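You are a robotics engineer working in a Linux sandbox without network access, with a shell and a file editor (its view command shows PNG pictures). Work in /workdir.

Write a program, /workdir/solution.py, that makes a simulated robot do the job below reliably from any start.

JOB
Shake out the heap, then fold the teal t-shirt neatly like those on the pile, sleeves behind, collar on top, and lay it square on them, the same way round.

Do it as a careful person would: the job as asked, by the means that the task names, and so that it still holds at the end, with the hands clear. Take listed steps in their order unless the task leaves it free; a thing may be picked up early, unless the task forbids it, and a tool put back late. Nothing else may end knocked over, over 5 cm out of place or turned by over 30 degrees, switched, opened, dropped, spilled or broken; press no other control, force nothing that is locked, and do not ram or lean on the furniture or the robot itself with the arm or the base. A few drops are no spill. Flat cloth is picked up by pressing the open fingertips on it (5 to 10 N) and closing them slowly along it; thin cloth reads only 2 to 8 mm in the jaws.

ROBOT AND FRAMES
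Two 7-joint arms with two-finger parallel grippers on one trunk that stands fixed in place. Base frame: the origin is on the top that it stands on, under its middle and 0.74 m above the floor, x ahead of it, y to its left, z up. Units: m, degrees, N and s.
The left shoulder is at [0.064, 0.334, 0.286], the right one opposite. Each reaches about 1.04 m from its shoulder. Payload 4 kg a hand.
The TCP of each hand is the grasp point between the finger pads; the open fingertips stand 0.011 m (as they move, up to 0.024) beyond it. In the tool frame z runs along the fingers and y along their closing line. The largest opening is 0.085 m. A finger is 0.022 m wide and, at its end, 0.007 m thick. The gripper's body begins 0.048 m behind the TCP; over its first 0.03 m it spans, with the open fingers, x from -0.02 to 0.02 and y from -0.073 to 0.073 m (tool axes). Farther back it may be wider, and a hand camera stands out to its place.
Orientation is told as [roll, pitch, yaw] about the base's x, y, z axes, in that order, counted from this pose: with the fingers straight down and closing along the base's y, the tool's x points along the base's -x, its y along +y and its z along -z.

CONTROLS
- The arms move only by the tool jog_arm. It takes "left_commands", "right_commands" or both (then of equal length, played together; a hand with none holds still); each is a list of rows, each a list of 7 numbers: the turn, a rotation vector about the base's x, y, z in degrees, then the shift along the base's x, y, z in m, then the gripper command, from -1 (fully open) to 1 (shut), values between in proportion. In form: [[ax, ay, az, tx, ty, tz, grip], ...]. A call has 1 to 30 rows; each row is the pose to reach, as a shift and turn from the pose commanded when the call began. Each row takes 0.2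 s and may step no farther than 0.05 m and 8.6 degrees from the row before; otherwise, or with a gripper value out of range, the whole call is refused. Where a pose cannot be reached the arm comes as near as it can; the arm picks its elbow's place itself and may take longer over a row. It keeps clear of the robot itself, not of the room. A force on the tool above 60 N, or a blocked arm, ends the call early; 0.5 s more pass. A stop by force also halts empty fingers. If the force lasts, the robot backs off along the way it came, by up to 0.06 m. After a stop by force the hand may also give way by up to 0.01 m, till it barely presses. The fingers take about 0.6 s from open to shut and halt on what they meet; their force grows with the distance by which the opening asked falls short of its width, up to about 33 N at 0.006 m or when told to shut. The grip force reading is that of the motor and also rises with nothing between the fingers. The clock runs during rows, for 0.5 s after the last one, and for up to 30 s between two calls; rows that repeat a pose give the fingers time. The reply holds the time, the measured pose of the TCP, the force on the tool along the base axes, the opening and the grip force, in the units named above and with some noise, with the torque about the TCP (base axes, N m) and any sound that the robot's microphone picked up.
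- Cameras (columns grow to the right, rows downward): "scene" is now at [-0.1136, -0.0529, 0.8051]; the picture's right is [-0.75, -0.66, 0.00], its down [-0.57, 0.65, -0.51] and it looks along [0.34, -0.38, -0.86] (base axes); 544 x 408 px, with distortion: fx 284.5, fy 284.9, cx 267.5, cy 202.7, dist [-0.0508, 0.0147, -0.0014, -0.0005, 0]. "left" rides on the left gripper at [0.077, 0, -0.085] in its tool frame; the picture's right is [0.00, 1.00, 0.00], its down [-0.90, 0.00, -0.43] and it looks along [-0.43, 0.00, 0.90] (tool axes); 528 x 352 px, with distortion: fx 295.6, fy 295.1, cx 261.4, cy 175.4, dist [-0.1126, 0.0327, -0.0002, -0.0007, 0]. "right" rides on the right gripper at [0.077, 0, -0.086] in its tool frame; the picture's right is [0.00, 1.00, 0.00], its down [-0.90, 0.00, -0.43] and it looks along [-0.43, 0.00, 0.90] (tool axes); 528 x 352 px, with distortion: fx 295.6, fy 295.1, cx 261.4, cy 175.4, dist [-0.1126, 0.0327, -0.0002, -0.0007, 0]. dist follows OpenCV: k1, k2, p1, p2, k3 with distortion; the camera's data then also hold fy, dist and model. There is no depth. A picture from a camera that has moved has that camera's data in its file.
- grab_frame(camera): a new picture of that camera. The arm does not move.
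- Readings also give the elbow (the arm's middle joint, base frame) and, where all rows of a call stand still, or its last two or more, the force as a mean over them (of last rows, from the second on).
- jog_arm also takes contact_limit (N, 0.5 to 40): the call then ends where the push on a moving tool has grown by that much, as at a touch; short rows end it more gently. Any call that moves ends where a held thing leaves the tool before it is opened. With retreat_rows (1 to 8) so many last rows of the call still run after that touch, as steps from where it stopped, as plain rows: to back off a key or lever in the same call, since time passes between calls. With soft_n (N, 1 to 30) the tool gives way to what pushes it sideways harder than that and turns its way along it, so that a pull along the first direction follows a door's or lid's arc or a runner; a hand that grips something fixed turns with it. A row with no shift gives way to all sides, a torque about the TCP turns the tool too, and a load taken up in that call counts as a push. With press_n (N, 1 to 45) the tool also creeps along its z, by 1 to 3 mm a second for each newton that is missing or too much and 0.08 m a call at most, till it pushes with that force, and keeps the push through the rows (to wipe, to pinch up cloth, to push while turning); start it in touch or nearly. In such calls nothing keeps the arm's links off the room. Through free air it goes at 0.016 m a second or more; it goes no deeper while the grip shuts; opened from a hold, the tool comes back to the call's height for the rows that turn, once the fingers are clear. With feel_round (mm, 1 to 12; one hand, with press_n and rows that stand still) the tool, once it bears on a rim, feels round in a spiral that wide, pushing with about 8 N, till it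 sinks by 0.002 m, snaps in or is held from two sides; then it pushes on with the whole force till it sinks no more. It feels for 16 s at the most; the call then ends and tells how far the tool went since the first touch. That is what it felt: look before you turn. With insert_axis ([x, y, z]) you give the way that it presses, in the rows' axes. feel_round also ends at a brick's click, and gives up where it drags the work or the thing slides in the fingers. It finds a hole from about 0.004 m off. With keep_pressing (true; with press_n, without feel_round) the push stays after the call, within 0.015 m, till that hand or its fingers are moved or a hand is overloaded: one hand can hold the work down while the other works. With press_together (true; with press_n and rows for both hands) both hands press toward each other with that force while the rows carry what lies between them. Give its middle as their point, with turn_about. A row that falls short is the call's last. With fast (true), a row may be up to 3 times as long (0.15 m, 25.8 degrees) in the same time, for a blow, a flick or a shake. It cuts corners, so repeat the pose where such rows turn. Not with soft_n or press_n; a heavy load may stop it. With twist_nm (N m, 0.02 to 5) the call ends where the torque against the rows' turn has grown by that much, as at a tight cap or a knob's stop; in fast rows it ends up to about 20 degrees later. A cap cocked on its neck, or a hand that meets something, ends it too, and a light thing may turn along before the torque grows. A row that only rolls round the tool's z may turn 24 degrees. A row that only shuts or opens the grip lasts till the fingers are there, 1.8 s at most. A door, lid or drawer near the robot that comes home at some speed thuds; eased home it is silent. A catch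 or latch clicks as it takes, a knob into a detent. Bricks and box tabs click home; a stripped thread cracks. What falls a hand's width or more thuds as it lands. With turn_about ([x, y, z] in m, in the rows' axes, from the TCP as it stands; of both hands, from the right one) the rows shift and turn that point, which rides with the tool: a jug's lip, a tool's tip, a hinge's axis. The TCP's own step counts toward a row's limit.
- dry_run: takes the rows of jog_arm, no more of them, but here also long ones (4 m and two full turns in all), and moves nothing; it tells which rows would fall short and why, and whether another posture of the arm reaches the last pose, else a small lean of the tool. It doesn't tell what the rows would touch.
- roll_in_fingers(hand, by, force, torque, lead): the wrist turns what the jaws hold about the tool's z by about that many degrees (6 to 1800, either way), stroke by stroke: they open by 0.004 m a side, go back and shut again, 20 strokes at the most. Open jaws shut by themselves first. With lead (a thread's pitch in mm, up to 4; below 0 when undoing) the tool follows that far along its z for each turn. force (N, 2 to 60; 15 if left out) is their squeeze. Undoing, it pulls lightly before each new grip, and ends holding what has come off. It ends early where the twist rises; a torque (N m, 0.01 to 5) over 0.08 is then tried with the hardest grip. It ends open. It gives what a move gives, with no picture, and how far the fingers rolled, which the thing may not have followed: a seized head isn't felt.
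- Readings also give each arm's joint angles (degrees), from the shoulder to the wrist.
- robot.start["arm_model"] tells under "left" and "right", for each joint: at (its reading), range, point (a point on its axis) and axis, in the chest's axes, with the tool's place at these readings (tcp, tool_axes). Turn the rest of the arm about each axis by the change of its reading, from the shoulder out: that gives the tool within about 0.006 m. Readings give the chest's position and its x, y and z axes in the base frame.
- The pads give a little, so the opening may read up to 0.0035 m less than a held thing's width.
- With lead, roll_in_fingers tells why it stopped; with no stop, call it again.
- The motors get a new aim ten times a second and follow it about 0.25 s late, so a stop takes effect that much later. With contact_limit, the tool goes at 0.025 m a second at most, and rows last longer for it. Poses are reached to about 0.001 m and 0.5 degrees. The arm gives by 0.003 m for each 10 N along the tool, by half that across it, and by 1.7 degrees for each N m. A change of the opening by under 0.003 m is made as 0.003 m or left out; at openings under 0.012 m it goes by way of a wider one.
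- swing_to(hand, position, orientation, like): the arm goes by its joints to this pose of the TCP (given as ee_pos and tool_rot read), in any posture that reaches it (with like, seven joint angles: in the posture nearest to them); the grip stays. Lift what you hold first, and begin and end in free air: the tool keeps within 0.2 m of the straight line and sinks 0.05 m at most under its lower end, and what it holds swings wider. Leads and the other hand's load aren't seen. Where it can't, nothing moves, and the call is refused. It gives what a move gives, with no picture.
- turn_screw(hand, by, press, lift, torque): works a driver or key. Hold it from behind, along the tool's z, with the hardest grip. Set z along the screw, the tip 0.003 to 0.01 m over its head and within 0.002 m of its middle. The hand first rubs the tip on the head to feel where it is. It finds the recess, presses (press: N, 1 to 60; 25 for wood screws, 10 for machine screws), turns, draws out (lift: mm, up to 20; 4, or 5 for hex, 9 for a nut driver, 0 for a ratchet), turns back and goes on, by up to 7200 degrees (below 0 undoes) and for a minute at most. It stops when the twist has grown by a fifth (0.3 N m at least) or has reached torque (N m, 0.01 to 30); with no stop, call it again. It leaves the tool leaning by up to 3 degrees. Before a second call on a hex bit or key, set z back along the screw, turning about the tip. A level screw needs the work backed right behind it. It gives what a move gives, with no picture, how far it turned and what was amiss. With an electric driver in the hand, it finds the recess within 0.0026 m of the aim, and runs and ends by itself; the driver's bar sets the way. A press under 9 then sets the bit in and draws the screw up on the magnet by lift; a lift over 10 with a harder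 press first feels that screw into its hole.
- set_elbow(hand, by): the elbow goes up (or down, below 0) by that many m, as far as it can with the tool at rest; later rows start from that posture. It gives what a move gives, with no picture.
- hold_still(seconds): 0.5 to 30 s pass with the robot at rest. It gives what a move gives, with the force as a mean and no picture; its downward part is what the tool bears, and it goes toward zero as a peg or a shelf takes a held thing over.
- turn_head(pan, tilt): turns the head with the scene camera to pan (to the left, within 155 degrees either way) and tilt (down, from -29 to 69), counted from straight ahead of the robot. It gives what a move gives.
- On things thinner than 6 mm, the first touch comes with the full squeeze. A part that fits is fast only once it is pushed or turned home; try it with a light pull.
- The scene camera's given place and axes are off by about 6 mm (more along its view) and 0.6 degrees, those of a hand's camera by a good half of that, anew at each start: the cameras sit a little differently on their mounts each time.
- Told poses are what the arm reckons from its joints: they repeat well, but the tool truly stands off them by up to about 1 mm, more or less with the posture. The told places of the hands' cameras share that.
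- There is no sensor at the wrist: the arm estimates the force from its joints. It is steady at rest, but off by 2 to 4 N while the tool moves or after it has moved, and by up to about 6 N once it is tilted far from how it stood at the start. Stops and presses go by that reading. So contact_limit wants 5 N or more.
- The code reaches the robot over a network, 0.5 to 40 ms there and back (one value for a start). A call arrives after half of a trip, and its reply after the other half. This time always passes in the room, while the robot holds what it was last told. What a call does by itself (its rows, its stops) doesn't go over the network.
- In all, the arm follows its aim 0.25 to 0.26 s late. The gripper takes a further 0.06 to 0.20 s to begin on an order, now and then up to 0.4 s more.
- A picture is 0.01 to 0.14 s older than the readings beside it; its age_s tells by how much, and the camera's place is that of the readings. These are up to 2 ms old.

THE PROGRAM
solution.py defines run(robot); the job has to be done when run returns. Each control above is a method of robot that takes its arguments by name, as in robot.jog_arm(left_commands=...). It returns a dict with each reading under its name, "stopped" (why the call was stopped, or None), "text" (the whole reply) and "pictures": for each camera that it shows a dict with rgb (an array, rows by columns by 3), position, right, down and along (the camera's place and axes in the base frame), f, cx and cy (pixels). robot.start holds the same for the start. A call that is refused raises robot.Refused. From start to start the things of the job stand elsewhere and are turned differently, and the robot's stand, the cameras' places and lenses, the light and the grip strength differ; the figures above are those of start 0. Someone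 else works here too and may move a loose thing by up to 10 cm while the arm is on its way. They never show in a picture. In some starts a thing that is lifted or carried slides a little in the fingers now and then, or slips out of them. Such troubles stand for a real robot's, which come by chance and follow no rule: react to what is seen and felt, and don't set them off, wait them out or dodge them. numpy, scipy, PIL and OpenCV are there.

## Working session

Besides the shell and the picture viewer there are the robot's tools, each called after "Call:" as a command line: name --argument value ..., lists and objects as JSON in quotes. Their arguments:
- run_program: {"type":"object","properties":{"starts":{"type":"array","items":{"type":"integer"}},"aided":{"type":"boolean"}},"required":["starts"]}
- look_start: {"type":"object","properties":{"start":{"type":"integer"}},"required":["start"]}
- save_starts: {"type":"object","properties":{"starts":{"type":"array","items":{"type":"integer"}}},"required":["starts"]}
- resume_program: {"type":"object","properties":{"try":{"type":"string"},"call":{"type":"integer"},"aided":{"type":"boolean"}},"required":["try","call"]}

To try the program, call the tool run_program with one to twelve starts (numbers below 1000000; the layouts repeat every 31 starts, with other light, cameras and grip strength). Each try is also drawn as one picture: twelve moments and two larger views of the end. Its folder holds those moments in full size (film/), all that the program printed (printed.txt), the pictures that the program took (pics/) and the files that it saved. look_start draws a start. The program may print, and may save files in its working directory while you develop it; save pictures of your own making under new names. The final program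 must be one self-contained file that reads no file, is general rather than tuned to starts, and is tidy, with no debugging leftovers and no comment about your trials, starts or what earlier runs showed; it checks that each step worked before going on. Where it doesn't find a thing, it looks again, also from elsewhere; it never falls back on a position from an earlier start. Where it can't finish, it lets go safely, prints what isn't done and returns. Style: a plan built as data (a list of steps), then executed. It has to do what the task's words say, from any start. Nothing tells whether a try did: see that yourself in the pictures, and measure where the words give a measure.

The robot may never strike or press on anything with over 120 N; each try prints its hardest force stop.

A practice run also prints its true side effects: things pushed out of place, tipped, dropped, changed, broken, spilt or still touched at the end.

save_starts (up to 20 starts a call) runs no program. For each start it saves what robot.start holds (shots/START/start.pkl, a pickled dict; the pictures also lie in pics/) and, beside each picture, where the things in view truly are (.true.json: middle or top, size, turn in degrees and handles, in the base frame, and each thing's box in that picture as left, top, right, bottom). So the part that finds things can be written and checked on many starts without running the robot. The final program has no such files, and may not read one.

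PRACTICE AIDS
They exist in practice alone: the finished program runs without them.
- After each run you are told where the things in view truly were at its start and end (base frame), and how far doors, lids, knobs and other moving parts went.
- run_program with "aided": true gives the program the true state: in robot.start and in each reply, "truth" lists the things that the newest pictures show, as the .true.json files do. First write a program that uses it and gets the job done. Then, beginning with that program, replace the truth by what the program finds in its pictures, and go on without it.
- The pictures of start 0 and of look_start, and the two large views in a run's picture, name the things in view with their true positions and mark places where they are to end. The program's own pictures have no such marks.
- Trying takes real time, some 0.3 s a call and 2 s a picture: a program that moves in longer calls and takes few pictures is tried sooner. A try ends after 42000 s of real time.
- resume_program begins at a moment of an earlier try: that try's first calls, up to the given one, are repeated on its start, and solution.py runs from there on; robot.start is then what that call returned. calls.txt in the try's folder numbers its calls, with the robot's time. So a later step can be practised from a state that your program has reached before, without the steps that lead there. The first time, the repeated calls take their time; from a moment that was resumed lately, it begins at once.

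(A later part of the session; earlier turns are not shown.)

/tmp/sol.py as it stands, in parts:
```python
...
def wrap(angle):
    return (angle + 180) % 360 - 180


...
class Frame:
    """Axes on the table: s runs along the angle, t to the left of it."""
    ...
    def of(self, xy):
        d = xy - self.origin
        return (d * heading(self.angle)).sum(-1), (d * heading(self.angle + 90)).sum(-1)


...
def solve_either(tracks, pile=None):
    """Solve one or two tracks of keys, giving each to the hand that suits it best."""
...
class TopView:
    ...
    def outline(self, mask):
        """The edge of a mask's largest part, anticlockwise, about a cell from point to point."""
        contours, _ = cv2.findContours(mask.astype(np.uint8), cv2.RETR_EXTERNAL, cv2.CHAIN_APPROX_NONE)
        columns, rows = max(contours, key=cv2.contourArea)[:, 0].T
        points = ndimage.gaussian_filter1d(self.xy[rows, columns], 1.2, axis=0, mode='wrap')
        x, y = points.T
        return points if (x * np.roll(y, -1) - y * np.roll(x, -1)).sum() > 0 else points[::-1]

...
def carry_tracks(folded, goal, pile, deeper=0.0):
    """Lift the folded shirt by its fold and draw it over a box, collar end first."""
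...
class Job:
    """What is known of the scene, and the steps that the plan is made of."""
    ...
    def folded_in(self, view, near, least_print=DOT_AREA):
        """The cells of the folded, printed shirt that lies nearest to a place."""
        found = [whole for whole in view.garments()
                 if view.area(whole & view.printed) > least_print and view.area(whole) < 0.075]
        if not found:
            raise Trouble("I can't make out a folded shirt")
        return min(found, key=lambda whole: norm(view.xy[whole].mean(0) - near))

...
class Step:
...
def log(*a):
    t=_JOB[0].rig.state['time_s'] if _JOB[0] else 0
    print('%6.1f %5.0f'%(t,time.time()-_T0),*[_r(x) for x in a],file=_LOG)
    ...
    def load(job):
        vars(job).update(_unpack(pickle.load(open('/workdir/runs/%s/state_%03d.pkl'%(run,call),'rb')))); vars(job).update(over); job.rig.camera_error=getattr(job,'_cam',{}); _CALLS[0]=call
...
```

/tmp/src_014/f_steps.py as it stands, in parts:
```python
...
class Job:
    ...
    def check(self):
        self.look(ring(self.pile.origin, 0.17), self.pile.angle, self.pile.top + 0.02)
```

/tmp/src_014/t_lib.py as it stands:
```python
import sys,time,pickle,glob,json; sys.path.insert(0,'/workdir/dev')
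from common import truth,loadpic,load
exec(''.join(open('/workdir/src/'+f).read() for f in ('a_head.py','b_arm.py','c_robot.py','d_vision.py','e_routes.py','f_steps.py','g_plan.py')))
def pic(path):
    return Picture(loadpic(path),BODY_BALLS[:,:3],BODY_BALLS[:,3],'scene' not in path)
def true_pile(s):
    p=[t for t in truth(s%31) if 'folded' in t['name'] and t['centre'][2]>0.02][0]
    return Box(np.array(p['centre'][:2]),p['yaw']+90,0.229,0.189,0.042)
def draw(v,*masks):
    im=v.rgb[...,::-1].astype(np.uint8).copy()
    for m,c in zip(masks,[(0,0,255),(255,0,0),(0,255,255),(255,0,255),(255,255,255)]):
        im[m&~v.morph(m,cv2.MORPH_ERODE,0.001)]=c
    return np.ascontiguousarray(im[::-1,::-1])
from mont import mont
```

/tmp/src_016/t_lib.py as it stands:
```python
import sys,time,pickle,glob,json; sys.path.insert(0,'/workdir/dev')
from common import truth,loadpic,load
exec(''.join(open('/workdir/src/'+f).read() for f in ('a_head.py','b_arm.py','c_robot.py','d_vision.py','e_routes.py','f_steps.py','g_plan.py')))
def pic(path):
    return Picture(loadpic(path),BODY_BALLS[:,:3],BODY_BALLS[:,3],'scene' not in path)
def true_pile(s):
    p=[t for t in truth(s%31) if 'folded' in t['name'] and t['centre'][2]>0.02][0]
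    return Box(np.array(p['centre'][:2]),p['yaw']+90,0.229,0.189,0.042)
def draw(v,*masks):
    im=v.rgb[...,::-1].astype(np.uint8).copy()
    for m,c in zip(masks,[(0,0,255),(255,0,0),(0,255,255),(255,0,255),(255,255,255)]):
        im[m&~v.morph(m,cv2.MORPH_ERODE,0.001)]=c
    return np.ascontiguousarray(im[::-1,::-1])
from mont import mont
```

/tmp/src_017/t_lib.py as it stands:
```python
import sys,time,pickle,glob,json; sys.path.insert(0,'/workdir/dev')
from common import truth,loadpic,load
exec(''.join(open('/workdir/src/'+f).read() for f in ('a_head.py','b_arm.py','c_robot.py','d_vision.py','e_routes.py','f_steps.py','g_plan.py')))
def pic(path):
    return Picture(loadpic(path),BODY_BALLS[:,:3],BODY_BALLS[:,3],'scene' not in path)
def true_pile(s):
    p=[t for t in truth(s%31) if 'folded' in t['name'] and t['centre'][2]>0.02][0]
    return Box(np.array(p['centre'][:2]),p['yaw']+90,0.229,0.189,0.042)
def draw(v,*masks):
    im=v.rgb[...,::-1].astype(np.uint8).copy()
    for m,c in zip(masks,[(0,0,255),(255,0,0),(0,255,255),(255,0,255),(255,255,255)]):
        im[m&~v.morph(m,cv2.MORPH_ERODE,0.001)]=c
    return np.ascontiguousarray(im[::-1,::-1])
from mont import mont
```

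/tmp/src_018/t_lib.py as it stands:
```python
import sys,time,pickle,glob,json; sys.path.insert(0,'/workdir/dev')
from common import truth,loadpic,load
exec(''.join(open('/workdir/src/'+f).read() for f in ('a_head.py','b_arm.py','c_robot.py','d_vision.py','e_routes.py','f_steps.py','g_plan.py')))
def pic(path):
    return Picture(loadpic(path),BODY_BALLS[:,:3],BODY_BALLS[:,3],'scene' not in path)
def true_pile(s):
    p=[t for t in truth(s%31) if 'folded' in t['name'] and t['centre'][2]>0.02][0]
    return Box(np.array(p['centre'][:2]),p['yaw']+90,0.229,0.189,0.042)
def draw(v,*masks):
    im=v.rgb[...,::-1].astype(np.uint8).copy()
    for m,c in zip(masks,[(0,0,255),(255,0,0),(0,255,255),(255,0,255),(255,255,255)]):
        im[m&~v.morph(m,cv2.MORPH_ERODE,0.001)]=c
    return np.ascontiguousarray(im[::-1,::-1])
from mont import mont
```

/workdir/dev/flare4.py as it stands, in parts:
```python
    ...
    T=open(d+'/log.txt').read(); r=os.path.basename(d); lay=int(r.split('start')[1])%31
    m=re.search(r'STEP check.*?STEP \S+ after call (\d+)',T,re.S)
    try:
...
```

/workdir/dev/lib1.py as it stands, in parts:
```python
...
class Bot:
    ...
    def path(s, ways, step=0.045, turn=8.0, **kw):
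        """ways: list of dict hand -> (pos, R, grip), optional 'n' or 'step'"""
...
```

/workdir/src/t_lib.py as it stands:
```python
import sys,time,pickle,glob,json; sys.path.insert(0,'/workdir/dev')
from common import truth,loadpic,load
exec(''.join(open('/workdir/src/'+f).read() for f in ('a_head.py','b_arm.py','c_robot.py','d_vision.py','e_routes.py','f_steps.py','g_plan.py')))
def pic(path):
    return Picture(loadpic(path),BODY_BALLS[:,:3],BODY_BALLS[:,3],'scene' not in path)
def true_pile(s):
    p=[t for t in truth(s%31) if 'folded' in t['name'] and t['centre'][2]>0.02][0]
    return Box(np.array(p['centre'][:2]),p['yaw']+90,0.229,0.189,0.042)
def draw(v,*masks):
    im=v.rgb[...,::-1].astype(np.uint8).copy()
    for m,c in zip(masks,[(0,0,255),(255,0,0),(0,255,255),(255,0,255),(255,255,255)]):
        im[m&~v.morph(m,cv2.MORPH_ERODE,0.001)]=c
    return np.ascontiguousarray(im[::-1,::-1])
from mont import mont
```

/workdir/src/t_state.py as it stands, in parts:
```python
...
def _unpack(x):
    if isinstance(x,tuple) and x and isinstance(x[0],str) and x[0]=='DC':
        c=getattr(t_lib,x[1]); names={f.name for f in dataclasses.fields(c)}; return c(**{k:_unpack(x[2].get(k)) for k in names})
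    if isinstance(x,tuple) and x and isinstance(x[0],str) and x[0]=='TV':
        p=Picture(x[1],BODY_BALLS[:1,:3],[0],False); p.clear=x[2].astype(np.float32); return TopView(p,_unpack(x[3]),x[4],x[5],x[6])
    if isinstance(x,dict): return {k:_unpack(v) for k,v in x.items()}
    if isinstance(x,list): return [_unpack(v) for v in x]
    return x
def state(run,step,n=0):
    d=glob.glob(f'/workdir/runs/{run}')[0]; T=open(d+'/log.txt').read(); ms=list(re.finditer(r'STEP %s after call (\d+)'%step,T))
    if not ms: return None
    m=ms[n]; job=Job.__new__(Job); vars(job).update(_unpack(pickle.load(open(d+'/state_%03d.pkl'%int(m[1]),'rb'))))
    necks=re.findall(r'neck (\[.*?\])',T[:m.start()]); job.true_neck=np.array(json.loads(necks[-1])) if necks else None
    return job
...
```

```bash
cd /workdir/src; export PYTHONPATH=.:../dev:$PYTHONPATH; cat ../dev/flare3.py; python3 ../dev/flare3.py '033_*' 2>&1 | cut -c1-220 | head -70
```

```text
"""true opening of the flaps in a carry against the wrists' leans"""
from t_state import *
import t_lib
rows=[]
for d in sorted(sum([glob.glob('/workdir/runs/'+g) for g in sys.argv[1:]],[])):
    T=open(d+'/log.txt').read(); r=os.path.basename(d); lay=int(r.split('start')[1])%31
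    ms=list(re.finditer('STEP stack',T))
    for n,m in enumerate(ms[:2]):
        pat=r'truth own (\[\[.*?\]\]) neck (\[.*?\])'
        a=re.findall(pat,T[:m.start()]); rest=T[m.end():]; b=re.search(pat,rest)
        if not a or not b or 'TROUBLE' in rest[:b.start()]: continue
        try: j=state(r,'stack',n)
        except Exception: continue
        v=re.search(r'variant \d+ (0\.\d+)',T); t_lib.CARRY_OUT=float(v[1]) if v else 0.06
        t_lib.CARRY_SPLAY=0 if r<'025' and lay not in (10,20,13) else 20
        ro=solve_either(carry_tracks(j.folded,j.pile,j.pile),j.pile); L,R=ro.poses['left'],ro.poses['right']
        if j.folded.of(L[1,:2])[1]<0: L,R=R,L
        def rel(P,sg,i,ang): x,y=Frame(np.zeros(2),ang).of(P[i,4:]); return x,sg*y
        l0,r0=rel(L,1,1,j.folded.angle),rel(R,-1,1,j.folded.angle); l1,r1=rel(L,1,-7,j.pile.angle),rel(R,-1,-7,j.pile.angle)
        def meas(x,f):
            P=np.array(json.loads(x[0]))[:,:2]; s,t=f.of(P); ns=f.of(np.array(json.loads(x[1]))[:2])[0]; return 1000*np.array([t[0]-t[1],t[2]-t[3],ns-s[2:].mean()])
        A,B=meas(a[-1],j.folded),meas(b.groups(),j.pile); sg=np.sign(B[0])
        row=[l1[0],r1[0],l1[1]-l0[1],r1[1]-r0[1],sg*(B[0]-A[0]),-sg*(B[1]-A[1]),A[2]-B[2]]; rows.append(row)
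        print(r.replace('start',''),n,'L%2d'%lay,'turn %4.0f'%wrap(j.pile.angle-j.folded.angle),'back %4.0f %4.0f dsplay %3.0f %3.0f | hem %4.0f slv %4.0f drop %3.0f'%tuple(row),' slv0 %3.0f'%(sg*A[1]))
R=np.array(rows); print(np.corrcoef(np.c_[R[:,0]+R[:,1],np.abs(R[:,0]-R[:,1]),R[:,2]+R[:,3],R[:,4:]].T).round(2))
033_534 0 L 7 turn -102 back  -45  -15 dsplay  -9  -4 | hem   34 slv   60 drop  41  slv0  72
033_534 1 L 7 turn   -0 back   -7  -37 dsplay  12   2 | hem   -2 slv   19 drop  10  slv0  12
033_535 0 L 8 turn -108 back  -45   -4 dsplay  -9  -6 | hem  -20 slv   22 drop  23  slv0  65
033_535 1 L 8 turn    2 back   -7  -37 dsplay   6   2 | hem  -39 slv   12 drop  14  slv0  43
033_536 0 L 9 turn   59 back  -15  -50 dsplay   2  15 | hem   -2 slv  -23 drop  12  slv0 -53
033_536 1 L 9 turn   -2 back  -15  -49 dsplay  14   6 | hem  -22 slv    3 drop  31  slv0 -31
033_537 0 L10 turn -107 back  -50    7 dsplay  -4 -10 | hem   16 slv   20 drop  38  slv0  21
033_537 1 L10 turn   -2 back  -15  -37 dsplay  14  -4 | hem   -8 slv   -7 drop  11  slv0   2
033_539 0 L12 turn -105 back  -45   -7 dsplay  -9   4 | hem   22 slv   40 drop  28  slv0  85
033_539 1 L12 turn    0 back    1  -26 dsplay   4  -4 | hem  -11 slv   24 drop  14  slv0  45
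033_540 0 L13 turn -124 back  -50    1 dsplay -33  12 | hem   54 slv   78 drop  19  slv0  56
033_540 1 L13 turn   -0 back    1  -34 dsplay  -8   2 | hem    8 slv   20 drop  10  slv0 -22
033_544 0 L17 turn -117 back  -40    6 dsplay -16  -3 | hem   14 slv    8 drop  34  slv0 -17
033_544 1 L17 turn    3 back   -7  -37 dsplay   6   2 | hem   18 slv    6 drop  20  slv0 -26
033_547 0 L20 turn  -98 back  -37   -4 dsplay -10  -0 | hem    4 slv   11 drop  23  slv0  56
033_547 1 L20 turn   -2 back  -15  -37 dsplay  14  -4 | hem  -29 slv    8 drop   3  slv0  45
033_550 0 L23 turn -114 back  -45   -4 dsplay  -9  -6 | hem    4 slv   10 drop  24  slv0  34
033_550 1 L23 turn    0 back   -7  -31 dsplay   6  18 | hem   -0 slv  -11 drop   5  slv0  25
033_551 0 L24 turn -109 back  -45    6 dsplay  -9  -3 | hem   17 slv   15 drop  41  slv0  71
033_551 1 L24 turn   -0 back   -7  -37 dsplay  12  -4 | hem  -42 slv   26 drop   3  slv0  55
033_552 0 L25 turn -106 back  -45    6 dsplay -21  -3 | hem   18 slv   26 drop  31  slv0  -3
033_552 1 L25 turn    0 back   -7  -37 dsplay   6  -4 | hem  -45 slv    4 drop   8  slv0 -29
033_554 0 L27 turn -102 back  -45   -4 dsplay -21  10 | hem   30 slv   66 drop  51  slv0  94
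033_554 1 L27 turn    0 back  -15  -45 dsplay   9   7 | hem  -44 slv   17 drop  15  slv0  28
[[ 1.    0.13 -0.3   0.1  -0.02 -0.1 ]
 [ 0.13  1.   -0.76  0.56  0.38  0.66]
 [-0.3  -0.76  1.   -0.6  -0.58 -0.61]
 [ 0.1   0.56 -0.6   1.    0.54  0.61]
 [-0.02  0.38 -0.58  0.54  1.    0.48]
 [-0.1   0.66 -0.61  0.61  0.48  1.  ]]
```

```bash
cd /workdir/src; export PYTHONPATH=.:../dev:$PYTHONPATH; cat > ../dev/flare5.py <<'P'
"""image flare of the first carry against the relative splay"""
from t_state import *
from t_state import _unpack
import t_lib
rows=[]
for d in sorted(sum([glob.glob('/workdir/runs/'+g) for g in sys.argv[1:]],[])):
    r=os.path.basename(d); lay=int(r.split('start')[1])%31
    try:
        T=open(d+'/log.txt').read()
        m=re.search(r'STEP check.*?STEP \S+ after call (\d+)',T,re.S)
        j=state(r,'stack'); b=Job.__new__(Job); vars(b).update(_unpack(pickle.load(open(d+'/state_%03d.pkl'%int(m[1]),'rb'))))
        def prof(J,f):
            v=J.view; s,t=f.of(v.outline(J.folded_in(v,f.origin))); s=s-s.min()
            return np.array([1000*np.ptp(t[np.abs(s-x)<0.02]) for x in (0.03,0.18)])
        A,B=prof(j,j.folded),prof(b,b.pile)
    except Exception as e: continue
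    kind='B' if j.on_pile else 'D' if lay==14 else 'F' if wrap(j.pile.angle-j.folded.angle)<0 else 'K'
    v=re.search(r'variant \d+ (0\.\d+)',T); t_lib.CARRY_OUT=float(v[1]) if v and r[:3]=='033' else 0.06
    t_lib.CARRY_SPLAY=0 if r<'025' and lay not in (10,20,13) else 20
    ro=solve_either(carry_tracks(j.folded,j.pile,j.pile),j.pile); L,R=ro.poses['left'],ro.poses['right']; sw=j.folded.of(L[1,:2])[1]<0
    if sw: L,R=R,L
    def rel(P,sg,i,ang): x,y=Frame(np.zeros(2),ang).of(P[i,4:]); return x,sg*y
    l0,r0=rel(L,1,1,j.folded.angle),rel(R,-1,1,j.folded.angle); l1,r1=rel(L,1,-7,j.pile.angle),rel(R,-1,-7,j.pile.angle)
    cams=''.join('o' if sg*np.sin(np.radians(P[1,3]-j.folded.angle))>0 else 'i' for P,sg in ((L,1),(R,-1)))
    w=re.search(r'pinched l w(\S+) .*? r w(\S+)',T[T.index('STEP stack'):])
    row=[l0[1],r0[1],l1[1]-l0[1],r1[1]-r0[1],l1[0],r1[0],1000*float(w[1]),1000*float(w[2]),*(B-A)]; rows.append((kind,row))
    print(kind,r.replace('start',''),'L%2d'%lay,'X' if sw else ' ',cams,'turn %4.0f'%wrap(j.pile.angle-j.folded.angle),'pinch %3.0f %3.0f dsplay %3.0f %3.0f back %4.0f %4.0f w %4.1f %4.1f | flare %3.0f %3.0f'%tuple(row))
R=np.array([r for k,r in rows if k!='B']); X=np.c_[R[:,2]+R[:,3],np.abs(R[:,4]-R[:,5]),R[:,6]+R[:,7],np.ones(len(R))]
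c,res,*_=np.linalg.lstsq(X,R[:,-1],rcond=None); print('Z',c.round(2),np.sqrt(np.diag(np.linalg.inv(X.T@X))*res/(len(R)-4)).round(2),np.sqrt(res/len(R)))
P
OMP_NUM_THREADS=1 python3 ../dev/flare5.py '02[45789]_*' '03*' 2>&1 | sort -s -k1,1 | cut -c1-150
```

```text
B 025_280 L 1   oi turn    0 pinch  24   6 dsplay   7  14 back  -15   -4 w  8.4  5.6 | flare  -1  -4
B 025_283 L 4   oi turn    0 pinch  24   6 dsplay   7  14 back  -15  -15 w  3.1  4.8 | flare   6  -9
B 025_285 L 6   oi turn    0 pinch  12  18 dsplay  19   2 back  -15  -15 w  7.7  7.7 | flare   6  24
B 025_290 L11   oi turn    0 pinch  30  -0 dsplay  12   9 back  -15  -15 w  3.6  4.4 | flare   8   3
B 025_297 L18   oi turn    0 pinch  24  12 dsplay   7   8 back  -15  -15 w  7.2  8.0 | flare  14  16
B 025_300 L21   oi turn    0 pinch  24   6 dsplay   7  14 back  -15  -15 w  8.7  4.9 | flare  -6   4
B 025_305 L26   oi turn    0 pinch  30  -0 dsplay   1  20 back  -15   -4 w  8.1  6.3 | flare  14  -0
B 027_311 L 1   oi turn    0 pinch  24   6 dsplay   7  14 back  -15   -4 w  9.5  8.5 | flare   0  18
B 027_312 L 2   oi turn    0 pinch  24   6 dsplay   7  14 back  -15   -4 w  9.3 10.9 | flare   6  20
B 027_313 L 3   oi turn    0 pinch  24   6 dsplay   7  14 back  -15   -4 w 10.1  8.8 | flare   2  12
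B 027_314 L 4   oi turn    0 pinch  24   6 dsplay   7  14 back  -15  -15 w  8.5  8.8 | flare   0  25
B 027_316 L 6   oi turn    0 pinch  24  12 dsplay   7   8 back  -15  -15 w  8.3  8.8 | flare   4  26
B 027_321 L11   oi turn    0 pinch  30  -0 dsplay  12   9 back  -15  -15 w  7.3  6.6 | flare  -3  10
B 027_326 L16   oi turn    0 pinch  24  12 dsplay   7   8 back  -15  -15 w  6.4  8.7 | flare  -6  14
B 027_331 L21   oi turn    0 pinch  24   6 dsplay   7  14 back  -15  -15 w  8.0  8.4 | flare  -1   2
B 027_336 L26   oi turn    0 pinch  24   6 dsplay   7  14 back  -15   -4 w  8.4  7.7 | flare   5  14
B 028_344 L 3   oi turn   -4 pinch  24   6 dsplay   7  14 back  -15   -4 w  6.8  7.7 | flare   2  18
B 028_357 L16   oi turn   -6 pinch  24  12 dsplay   7   8 back  -15  -15 w  6.8  6.4 | flare  -9  -4
B 028_359 L18   oi turn   -2 pinch  24  12 dsplay   7   8 back  -15  -15 w  8.0  8.8 | flare  -5  19
B 029_374 L 2   oi turn   -0 pinch  24   6 dsplay   4  14 back  -23   -4 w  8.3  8.3 | flare  -4  14
B 029_375 L 3   oi turn   -2 pinch  24   6 dsplay   7  14 back  -15   -4 w  7.5  8.1 | flare  -2  40
B 029_388 L16   oi turn    0 pinch  24  12 dsplay   7   8 back  -15  -15 w  8.4  3.3 | flare   0  31
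B 030_404 L 1   oi turn    1 pinch  24   6 dsplay   7  14 back  -15   -4 w  7.9  7.2 | flare   6  18
B 030_405 L 2   oi turn   -0 pinch  24   6 dsplay   4  14 back  -23   -4 w  8.1  7.5 | flare  -2  -0
B 030_406 L 3   oi turn   -4 pinch  24   6 dsplay   7  14 back  -15   -4 w  8.2  7.5 | flare  10  26
B 030_407 L 4   oi turn   -2 pinch  24   6 dsplay   7  14 back  -15  -15 w  6.5  7.2 | flare   4  15
B 030_409 L 6   oi turn   -0 pinch  24  12 dsplay   7   8 back  -15  -15 w  8.7  8.4 | flare   3   4
B 030_414 L11   oi turn    3 pinch  30  -0 dsplay  12   9 back  -15  -15 w  6.7  7.7 | flare   4   5
B 030_419 L16   oo turn    3 pinch   0   6 dsplay  20  14 back  -15  -50 w  4.4  5.1 | flare   2  28
B 030_421 L18   oi turn    0 pinch  24  12 dsplay   7   8 back  -15  -15 w  7.9  6.7 | flare  -1   6
B 030_424 L21   oi turn    0 pinch  24   6 dsplay   7  14 back  -15  -15 w  6.5  7.7 | flare   2  10
B 030_429 L26   oi turn   -4 pinch  24   6 dsplay   7  14 back  -15   -4 w  7.0  3.3 | flare   9  -4
B 031_437 L 3   oi turn   -2 pinch  24   6 dsplay   7  14 back  -15   -4 w  6.8  8.4 | flare   9  14
B 031_450 L16   oi turn   -0 pinch  24  12 dsplay   4   8 back  -23  -15 w  6.0  2.9 | flare   3   9
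B 031_452 L18   oi turn    2 pinch  24  12 dsplay   7   8 back  -15  -15 w  8.1  7.0 | flare   7   8
B 031_455 L21   oi turn    0 pinch  24   6 dsplay   7  14 back  -15  -15 w  5.7  5.7 | flare   2   2
B 031_460 L26   oi turn   -0 pinch  24   6 dsplay   7  14 back  -15   -4 w  8.3  7.0 | flare  -1  18
B 031_468 L 3   oi turn   -4 pinch  24   6 dsplay   7  14 back  -15   -4 w  6.8  5.2 | flare   4  37
B 031_481 L16   oi turn    0 pinch  24  12 dsplay   7   8 back  -15  -15 w  8.2  5.1 | flare   7  21
B 032_497 L 1   oi turn   -1 pinch  24   6 dsplay   7  14 back  -15   -4 w  8.0  8.4 | flare   1  22
B 032_502 L 6   oi turn   -6 pinch  24  12 dsplay   7   8 back  -15  -15 w  7.5  7.5 | flare  -1  23
B 032_517 L21   oi turn    2 pinch  24   6 dsplay   7  14 back  -15  -15 w  6.7  5.3 | flare   4   2
D 024_262 L14   oi turn  -11 pinch  12  24 dsplay  -1  11 back  -15  -15 w  6.3  7.0 | flare  13  20
D 029_386 L14   oo turn  -21 pinch   6  -0 dsplay  14  28 back  -15  -23 w  6.8  7.2 | flare   1  15
F 024_253 L 5   oi turn -110 pinch  12  23 dsplay -29  -4 back  -45   -4 w  6.7  5.5 | flare   8  41
F 024_256 L 8   oi turn -101 pinch  24  12 dsplay -24   4 back  -50    1 w  7.6  7.2 | flare   1  26
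F 024_258 L10   oi turn -146 pinch   6  23 dsplay   5  -9 back  -49   -5 w  8.1  7.3 | flare   7  28
F 024_261 L13   oi turn -110 pinch  12  23 dsplay -35  16 back  -40   -4 w  7.5  7.2 | flare  -2  30
F 024_270 L22   oi turn  -70 pinch  12  24 dsplay -12  -8 back  -37    1 w  6.5  7.7 | flare  10  39
F 025_286 L 7   oi turn -106 pinch  12  24 dsplay -10  -4 back  -45  -15 w  6.0  8.1 | flare   6  24
F 027_322 L12   oi turn -105 pinch  12  24 dsplay -10   4 back  -45   -7 w  7.9  7.9 | flare  -1  27
F 028_346 L 5   oi turn -115 pinch  12  23 dsplay -35  16 back  -40   -4 w  4.8  8.1 | flare   9  30
F 028_349 L 8   oi turn -107 pinch  12  24 dsplay  -9  -4 back  -45   -4 w  8.1  8.4 | flare   2  23
F 028_354 L13   oi turn -107 pinch  12  23 dsplay -35  16 back  -40   -4 w  6.8  7.2 | flare   3  26
F 029_377 L 5   oi turn -113 pinch  12  23 dsplay -35  16 back  -40   -4 w  6.7  7.3 | flare  -2  34
F 029_381 L 9   oi turn  -89 pinch  12  24 dsplay   8  -4 back  -50  -15 w  7.2  8.4 | flare  15  21
F 030_423 L20   oi turn -100 pinch  12  24 dsplay   8 -12 back  -50   -7 w  7.1  8.5 | flare   9  25
F 031_442 L 8   oi turn -111 pinch  12  24 dsplay  -9  -4 back  -45   -4 w  8.4  6.5 | flare   6  40
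F 031_443 L 9   oi turn  -92 pinch  12  24 dsplay   8  -4 back  -50  -15 w  5.9  8.1 | flare   6  31
F 031_444 L10   oi turn -109 pinch  12  24 dsplay  -9  -4 back  -45   -4 w  8.7  7.6 | flare   5  16
F 031_454 L20   oi turn  -96 pinch  24  12 dsplay  -4   0 back  -50   -7 w  6.8  6.4 | flare   4  15
F 031_456 L22   oi turn  -89 pinch  24  12 dsplay  -4   8 back  -50  -15 w  7.3  7.9 | flare   6  12
F 032_501 L 5   oi turn -121 pinch  12  24 dsplay -35  12 back  -40    1 w  8.8  8.5 | flare  -3  19
F 032_504 L 8   oi turn -114 pinch  12  24 dsplay  -9  -4 back  -45   -4 w  8.7  8.7 | flare   5  28
F 032_505 L 9   oi turn  -93 pinch  12  24 dsplay   8  -4 back  -50  -15 w  6.9  7.1 | flare   8  35
F 032_508 L12   oi turn -100 pinch  12  24 dsplay  -9   4 back  -45   -7 w  6.1  7.1 | flare  15  77
F 032_516 L20   oi turn -100 pinch  12  24 dsplay   8 -12 back  -37   -7 w  7.3  6.0 | flare   2   9
F 033_534 L 7   oi turn -102 pinch  12  24 dsplay  -9  -4 back  -45  -15 w  7.6  7.1 | flare   1  28
F 033_535 L 8   oi turn -108 pinch  12  29 dsplay  -9  -6 back  -45   -4 w  6.6  6.3 | flare   3  15
F 033_537 L10   oi turn -107 pinch  24  30 dsplay  -4 -10 back  -50    7 w  8.4  6.4 | flare   0  25
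F 033_539 L12   oi turn -105 pinch  12  24 dsplay  -9   4 back  -45   -7 w  7.3  8.5 | flare   4  44
F 033_540 L13   oi turn -124 pinch  17  24 dsplay -33  12 back  -50    1 w  5.9  5.1 | flare   6  57
F 033_544 L17   oi turn -117 pinch  12  29 dsplay -16  -3 back  -40    6 w  5.9  7.3 | flare -10  32
F 033_547 L20   oi turn  -98 pinch  30  23 dsplay -10  -0 back  -37   -4 w  9.5  8.8 | flare   2  20
F 033_550 L23   oi turn -114 pinch  12  29 dsplay  -9  -6 back  -45   -4 w  7.9  7.6 | flare  -0  18
F 033_551 L24   oi turn -109 pinch  12  29 dsplay  -9  -3 back  -45    6 w  7.5  7.3 | flare   4  31
F 033_552 L25   oi turn -106 pinch  24  29 dsplay -21  -3 back  -45    6 w  8.1  8.1 | flare   2  28
F 033_554 L27   oi turn -102 pinch  24  29 dsplay -21  10 back  -45   -4 w  7.2  6.1 | flare   6  43
K 024_267 L19 X oi turn   58 pinch   6  23 dsplay -14 -14 back   -7  -49 w  8.8  8.5 | flare   5  33
K 024_268 L20 X oi turn   74 pinch  30  -0 dsplay -18  26 back   -7  -36 w  6.6  7.7 | flare  -0  18
K 024_277 L29 X oi turn   78 pinch   6  24 dsplay   5  -8 back  -15  -31 w  7.2  6.9 | flare   6  44
K 028_341 L 0 X oi turn   80 pinch  12  24 dsplay   8  -4 back  -15  -65 w  6.1  7.7 | flare  10  42
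K 028_356 L15 X oi turn   73 pinch   6  23 dsplay   6 -16 back   -7  -63 w  8.3  7.7 | flare   3  20
K 028_360 L19 X oi turn   53 pinch   6  24 dsplay  -2  -4 back    1  -37 w  8.0  7.6 | flare  11  11
K 028_369 L28 X oi turn   82 pinch   6  24 dsplay  14  -4 back  -15  -65 w  5.3  6.4 | flare  12  50
K 029_372 L 0 X oi turn   51 pinch   0  30 dsplay  20  -2 back  -15  -23 w  8.8  7.2 | flare   7  30
K 029_387 L15 X oi turn   64 pinch   6  24 dsplay   6  -4 back   -7  -37 w  8.9  6.7 | flare   9  33
K 029_391 L19 X oi turn   60 pinch   6  23 dsplay   3 -16 back  -15  -63 w  8.4  6.3 | flare  18  25
K 029_400 L28 X oi turn   51 pinch  12  24 dsplay   8  -4 back  -15  -37 w  7.5  8.1 | flare  10  21
K 029_401 L29 X oi turn   81 pinch   0  30 dsplay   9 -10 back  -12  -50 w  9.2  6.7 | flare  13  42
K 029_402 L30 X oi turn   46 pinch  24  12 dsplay -12   8 back   -7  -37 w  7.2  6.7 | flare   5  26
K 030_431 L28 X oi turn   76 pinch  12  24 dsplay   8  -4 back  -15  -50 w  6.8  6.8 | flare  12  44
K 032_515 L19 X oi turn   55 pinch   6  23 dsplay   3 -16 back  -15  -63 w  8.4  5.9 | flare   8  54
K 032_524 L28 X oi turn   76 pinch   6  24 dsplay  14  -4 back  -15  -50 w  6.7  6.3 | flare  -4   2
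K 033_536 L 9 X oo turn   59 pinch  18   5 dsplay   2  15 back  -15  -50 w  5.6  7.5 | flare  -4  15
Z [-0.18  0.13 -2.78 63.56] [ 0.16  0.19  1.21 19.3 ] [12.29462992]
```

```bash
cd /workdir/src; cat v11.py; grep -n "def carry_tracks" -A42 ../runs/023_start229/solution.py | head -90
```

```text
_N1=dict(sleeve_crease=-0.022,hem_crease=-0.013)
_N2=dict(sleeve_crease=-0.03,hem_crease=-0.005)
_N3=dict(sleeve_crease=-0.03,hem_crease=-0.015)
_DEEP=dict(fold_t=0.05,fold_inset=0.022,fold_gap=0.075,fold_end=0.016)
_O=dict(by_open_end=True,half_beyond=0.02)
_V={5:{},7:_N1,8:_N2,9:_N3,12:dict(_N1,**_DEEP),25:dict(_N2,fold_lean=-15),27:_DEEP,15:_N1,14:_N2,
    13:_O,17:_O,23:_O}
def variant(s):
    d=_V.get(s,{})
    for k,x in d.items(): setattr(Tune,k,x)
    log('variant',s,d)
Tune.neat=0.06; MOST_SETBACKS=3
def _chk(job):
    for i in range(2):
        try: _cs2(job)
        except Trouble as e: log('   check says',e)
        if i==0 and job.result and 0.006<job.result[0]<0.06:
            try: job.square()
            except Trouble as e: log('   square',e); break
        else: break
    raise _Over()
Job.check_stack=_chk
def _stk(job):
    route=solve_either(carry_tracks(job.folded,job.pile,job.deeper),job.pile); job.grasp(route,False)
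    job.rig.follow(route,2,-7); _trace(job.rig,'hang'); job.rig.follow(route,-7)
Job.stack=_stk
994:def carry_tracks(folded, pile, deeper=0.0):
995-    """Lift the folded shirt by its fold and draw it over the pile, collar end first."""
996-    if Tune.by_open_end:
997-        return open_carry_tracks(folded, pile)
998-    length, apart = folded.length, 2 * Tune.fold_t + Tune.fold_apart
999-    grip, top = Tune.fold_inset + deeper - length / 2, length + pile.top + 0.055
1000-    holds = [np.array([*folded.at(grip + share * length), z, folded.angle, apart])
1001-             for share, z in ((0.05, 0.45 * length), (0.3, top))]
1002-    across = blend(holds[-1], [*pile.at(pile.length / 2 + Tune.fold_over), top, pile.angle, apart])
1003-    holds += [clear_of_shoulders(hold) for hold in across[:-1]] + across[-1:]
1004-    end = Tune.fold_inset + deeper + Tune.fold_end - pile.length / 2
1005-    for s, z in ((pile.length / 2 + Tune.fold_over - 0.02, length - 0.01), (0.005, 0.64 * length), (end + 0.03, 0.08),
1006-                 (end, Tune.fold_z)):
1007-        holds.append([*pile.at(s), pile.top + z, holds[-1][3], apart])
1008-    tracks, back = [], -heading(pile.angle)
1009-    for track, side in zip(hold_keys(holds, Tune.fold_step).values(), (1, -1)):
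1010-        keys = pinch_keys(pile, folded.at(grip, side * Tune.fold_t), folded.angle + 90, Tune.fold_gap, thickness=0.012)
1011-        for key, share in zip(track[-5:], (0, 0, 0.4, 0.8, 1)):
1012-            key.lean, key.stiff = share * Tune.fold_lean * back, Tune.fold_stiff
1013-        tracks.append(keys + track + release_keys(track[-1], 0.03, 0.035 * back))
1014-    return tracks
1015-
1016-
1017-def square_tracks(pile, station):
1018-    """Stroke up both sides of the pile, so that what hangs over them is pushed in."""
1019-    tracks = []
1020-    for side in (1, -1):
1021-        outward, edge = side * heading(pile.angle + 90), pile.width / 2
1022-        way = ((0.07, HOVER), (0.06, pile.top), (0.016, pile.top), (Tune.square_in, pile.top + 0.026),
1023-               (0.05, pile.top + 0.03), (0.06, HOVER))
1024-        tracks.append([Key(lifted(pile.at(station, side * (edge + out)), z), pile.angle + 90, 0.05, 20 * outward, step=0.025)
1025-                       for out, z in way])
1026-    return tracks
1027-
1028-
1029-def open_carry_tracks(folded, pile):
1030-    """Lift the folded shirt by its open end, through all layers, and lay it on the pile fold first."""
1031-    fold, apart = -folded.length / 2, 2 * Tune.carry_t + Tune.carry_apart
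1032-    gap = 0.078
1033-    grip = folded.length / 2 - gap
1034-    hang = grip - fold
1035-    top = hang + pile.top + 0.06
1036-    holds = [np.array([*folded.at(fold + share * hang), z + ground(pile, folded.origin), folded.angle, apart])
```

```bash
cd /workdir; python3 - <<'P'
import cv2,numpy as np,glob
rows=[]
for r in ('033_start540','033_start550','033_start554'):
    fs=sorted(glob.glob('runs/%s/s1*.png'%r)); print(fs)
    ims=[cv2.imread(f) for f in fs if any(k in f for k in('pinched','lifted','over'))][:3]
    rows.append(np.hstack(ims))
cv2.imwrite('pics/v.png',np.vstack(rows))
P
```

```text
['runs/033_start540/s12_pinched.png', 'runs/033_start540/s13_lifted.png', 'runs/033_start540/s14_wait.png', 'runs/033_start540/s15_wait.png', 'runs/033_start540/s16_over.png', 'runs/033_start540/s17_down.png']
['runs/033_start550/s11_pinched.png', 'runs/033_start550/s12_lifted.png', 'runs/033_start550/s13_over.png', 'runs/033_start550/s14_down.png']
['runs/033_start554/s12_pinched.png', 'runs/033_start554/s13_lifted.png', 'runs/033_start554/s14_over.png', 'runs/033_start554/s15_down.png']
```

View /workdir/pics/v.png

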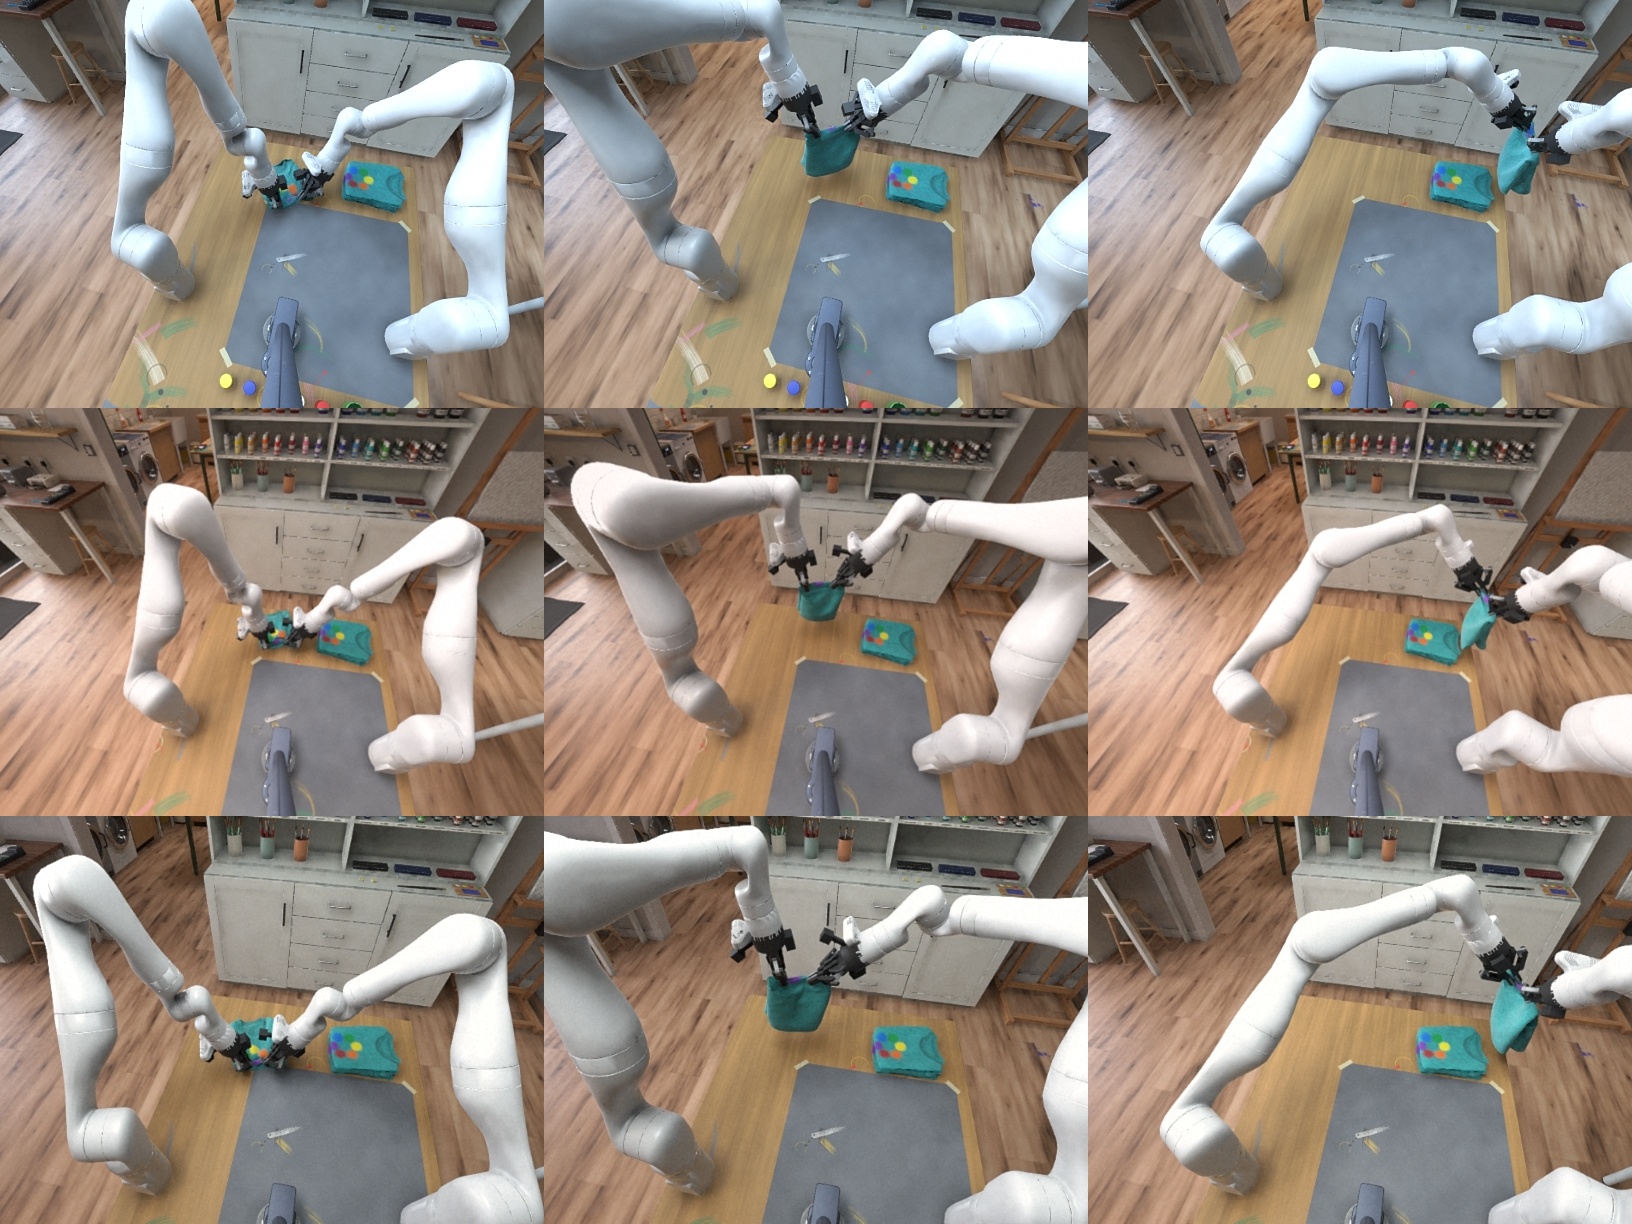

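```bash
cd /workdir/src; export PYTHONPATH=.:../dev:$PYTHONPATH; grep -h "trace over" ../runs/033_start5{34,35,36,39,40,47,50,54}/log.txt | cut -c1-330; for r in 534 535 536 539 540 547 550 554; do grep -h "  pile " ../runs/033_start$r/log.txt | tail -1; done
```

```text
 365.6  2274    trace over z 0.318 hem(29 54 -177) hem(14 -59 -185) slv(6 -19 -162) slv(21 -25 -171) neck(48 17 -218)
 396.3  2146    trace over z 0.314 hem(9 -9 -190) hem(-3 -58 -172) slv(16 -5 -126) slv(22 -48 -152) neck(51 10 -211)
 466.6  2686    trace over z 0.306 hem(12 -11 -194) hem(-13 39 -179) slv(-6 15 -153) slv(-5 -23 -118) neck(-51 25 -218)
 371.9  2274    trace over z 0.317 hem(23 31 -176) hem(2 -38 -184) slv(23 24 -184) slv(23 -23 -152) neck(65 29 -211)
 367.3  2168    trace over z 0.299 hem(22 72 -188) hem(-1 -22 -209) slv(-10 17 -185) slv(18 30 -164) neck(65 34 -210)
 351.6  2093    trace over z 0.313 hem(20 27 -175) hem(7 -5 -177) slv(-11 12 -140) slv(27 -37 -131) neck(45 41 -204)
 351.0  2171    trace over z 0.299 hem(13 1 -187) hem(-7 -24 -189) slv(-3 -26 -126) slv(13 -47 -140) neck(31 28 -208)
 373.4  2272    trace over z 0.316 hem(30 44 -199) hem(-6 -18 -201) slv(15 15 -151) slv(14 -14 -159) neck(53 29 -213)
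 317.4  1748    pile [0.476, -0.236] -84.582 0.217 0.183 0.044
 360.9  1869    pile [0.472, -0.237] -91.36 0.221 0.188 0.042
 428.6  2385    pile [0.451, -0.222] -75.328 0.219 0.184 0.039
 330.9  1880    pile [0.517, -0.211] -87.362 0.22 0.186 0.041
 313.2  1679    pile [0.578, -0.235] -90.031 0.22 0.184 0.041
 314.8  1771    pile [0.424, -0.223] -81.107 0.219 0.185 0.042
 310.1  1764    pile [0.478, -0.23] -96.028 0.218 0.183 0.04
 336.3  1966    pile [0.538, -0.207] -82.105 0.22 0.185 0.041
```

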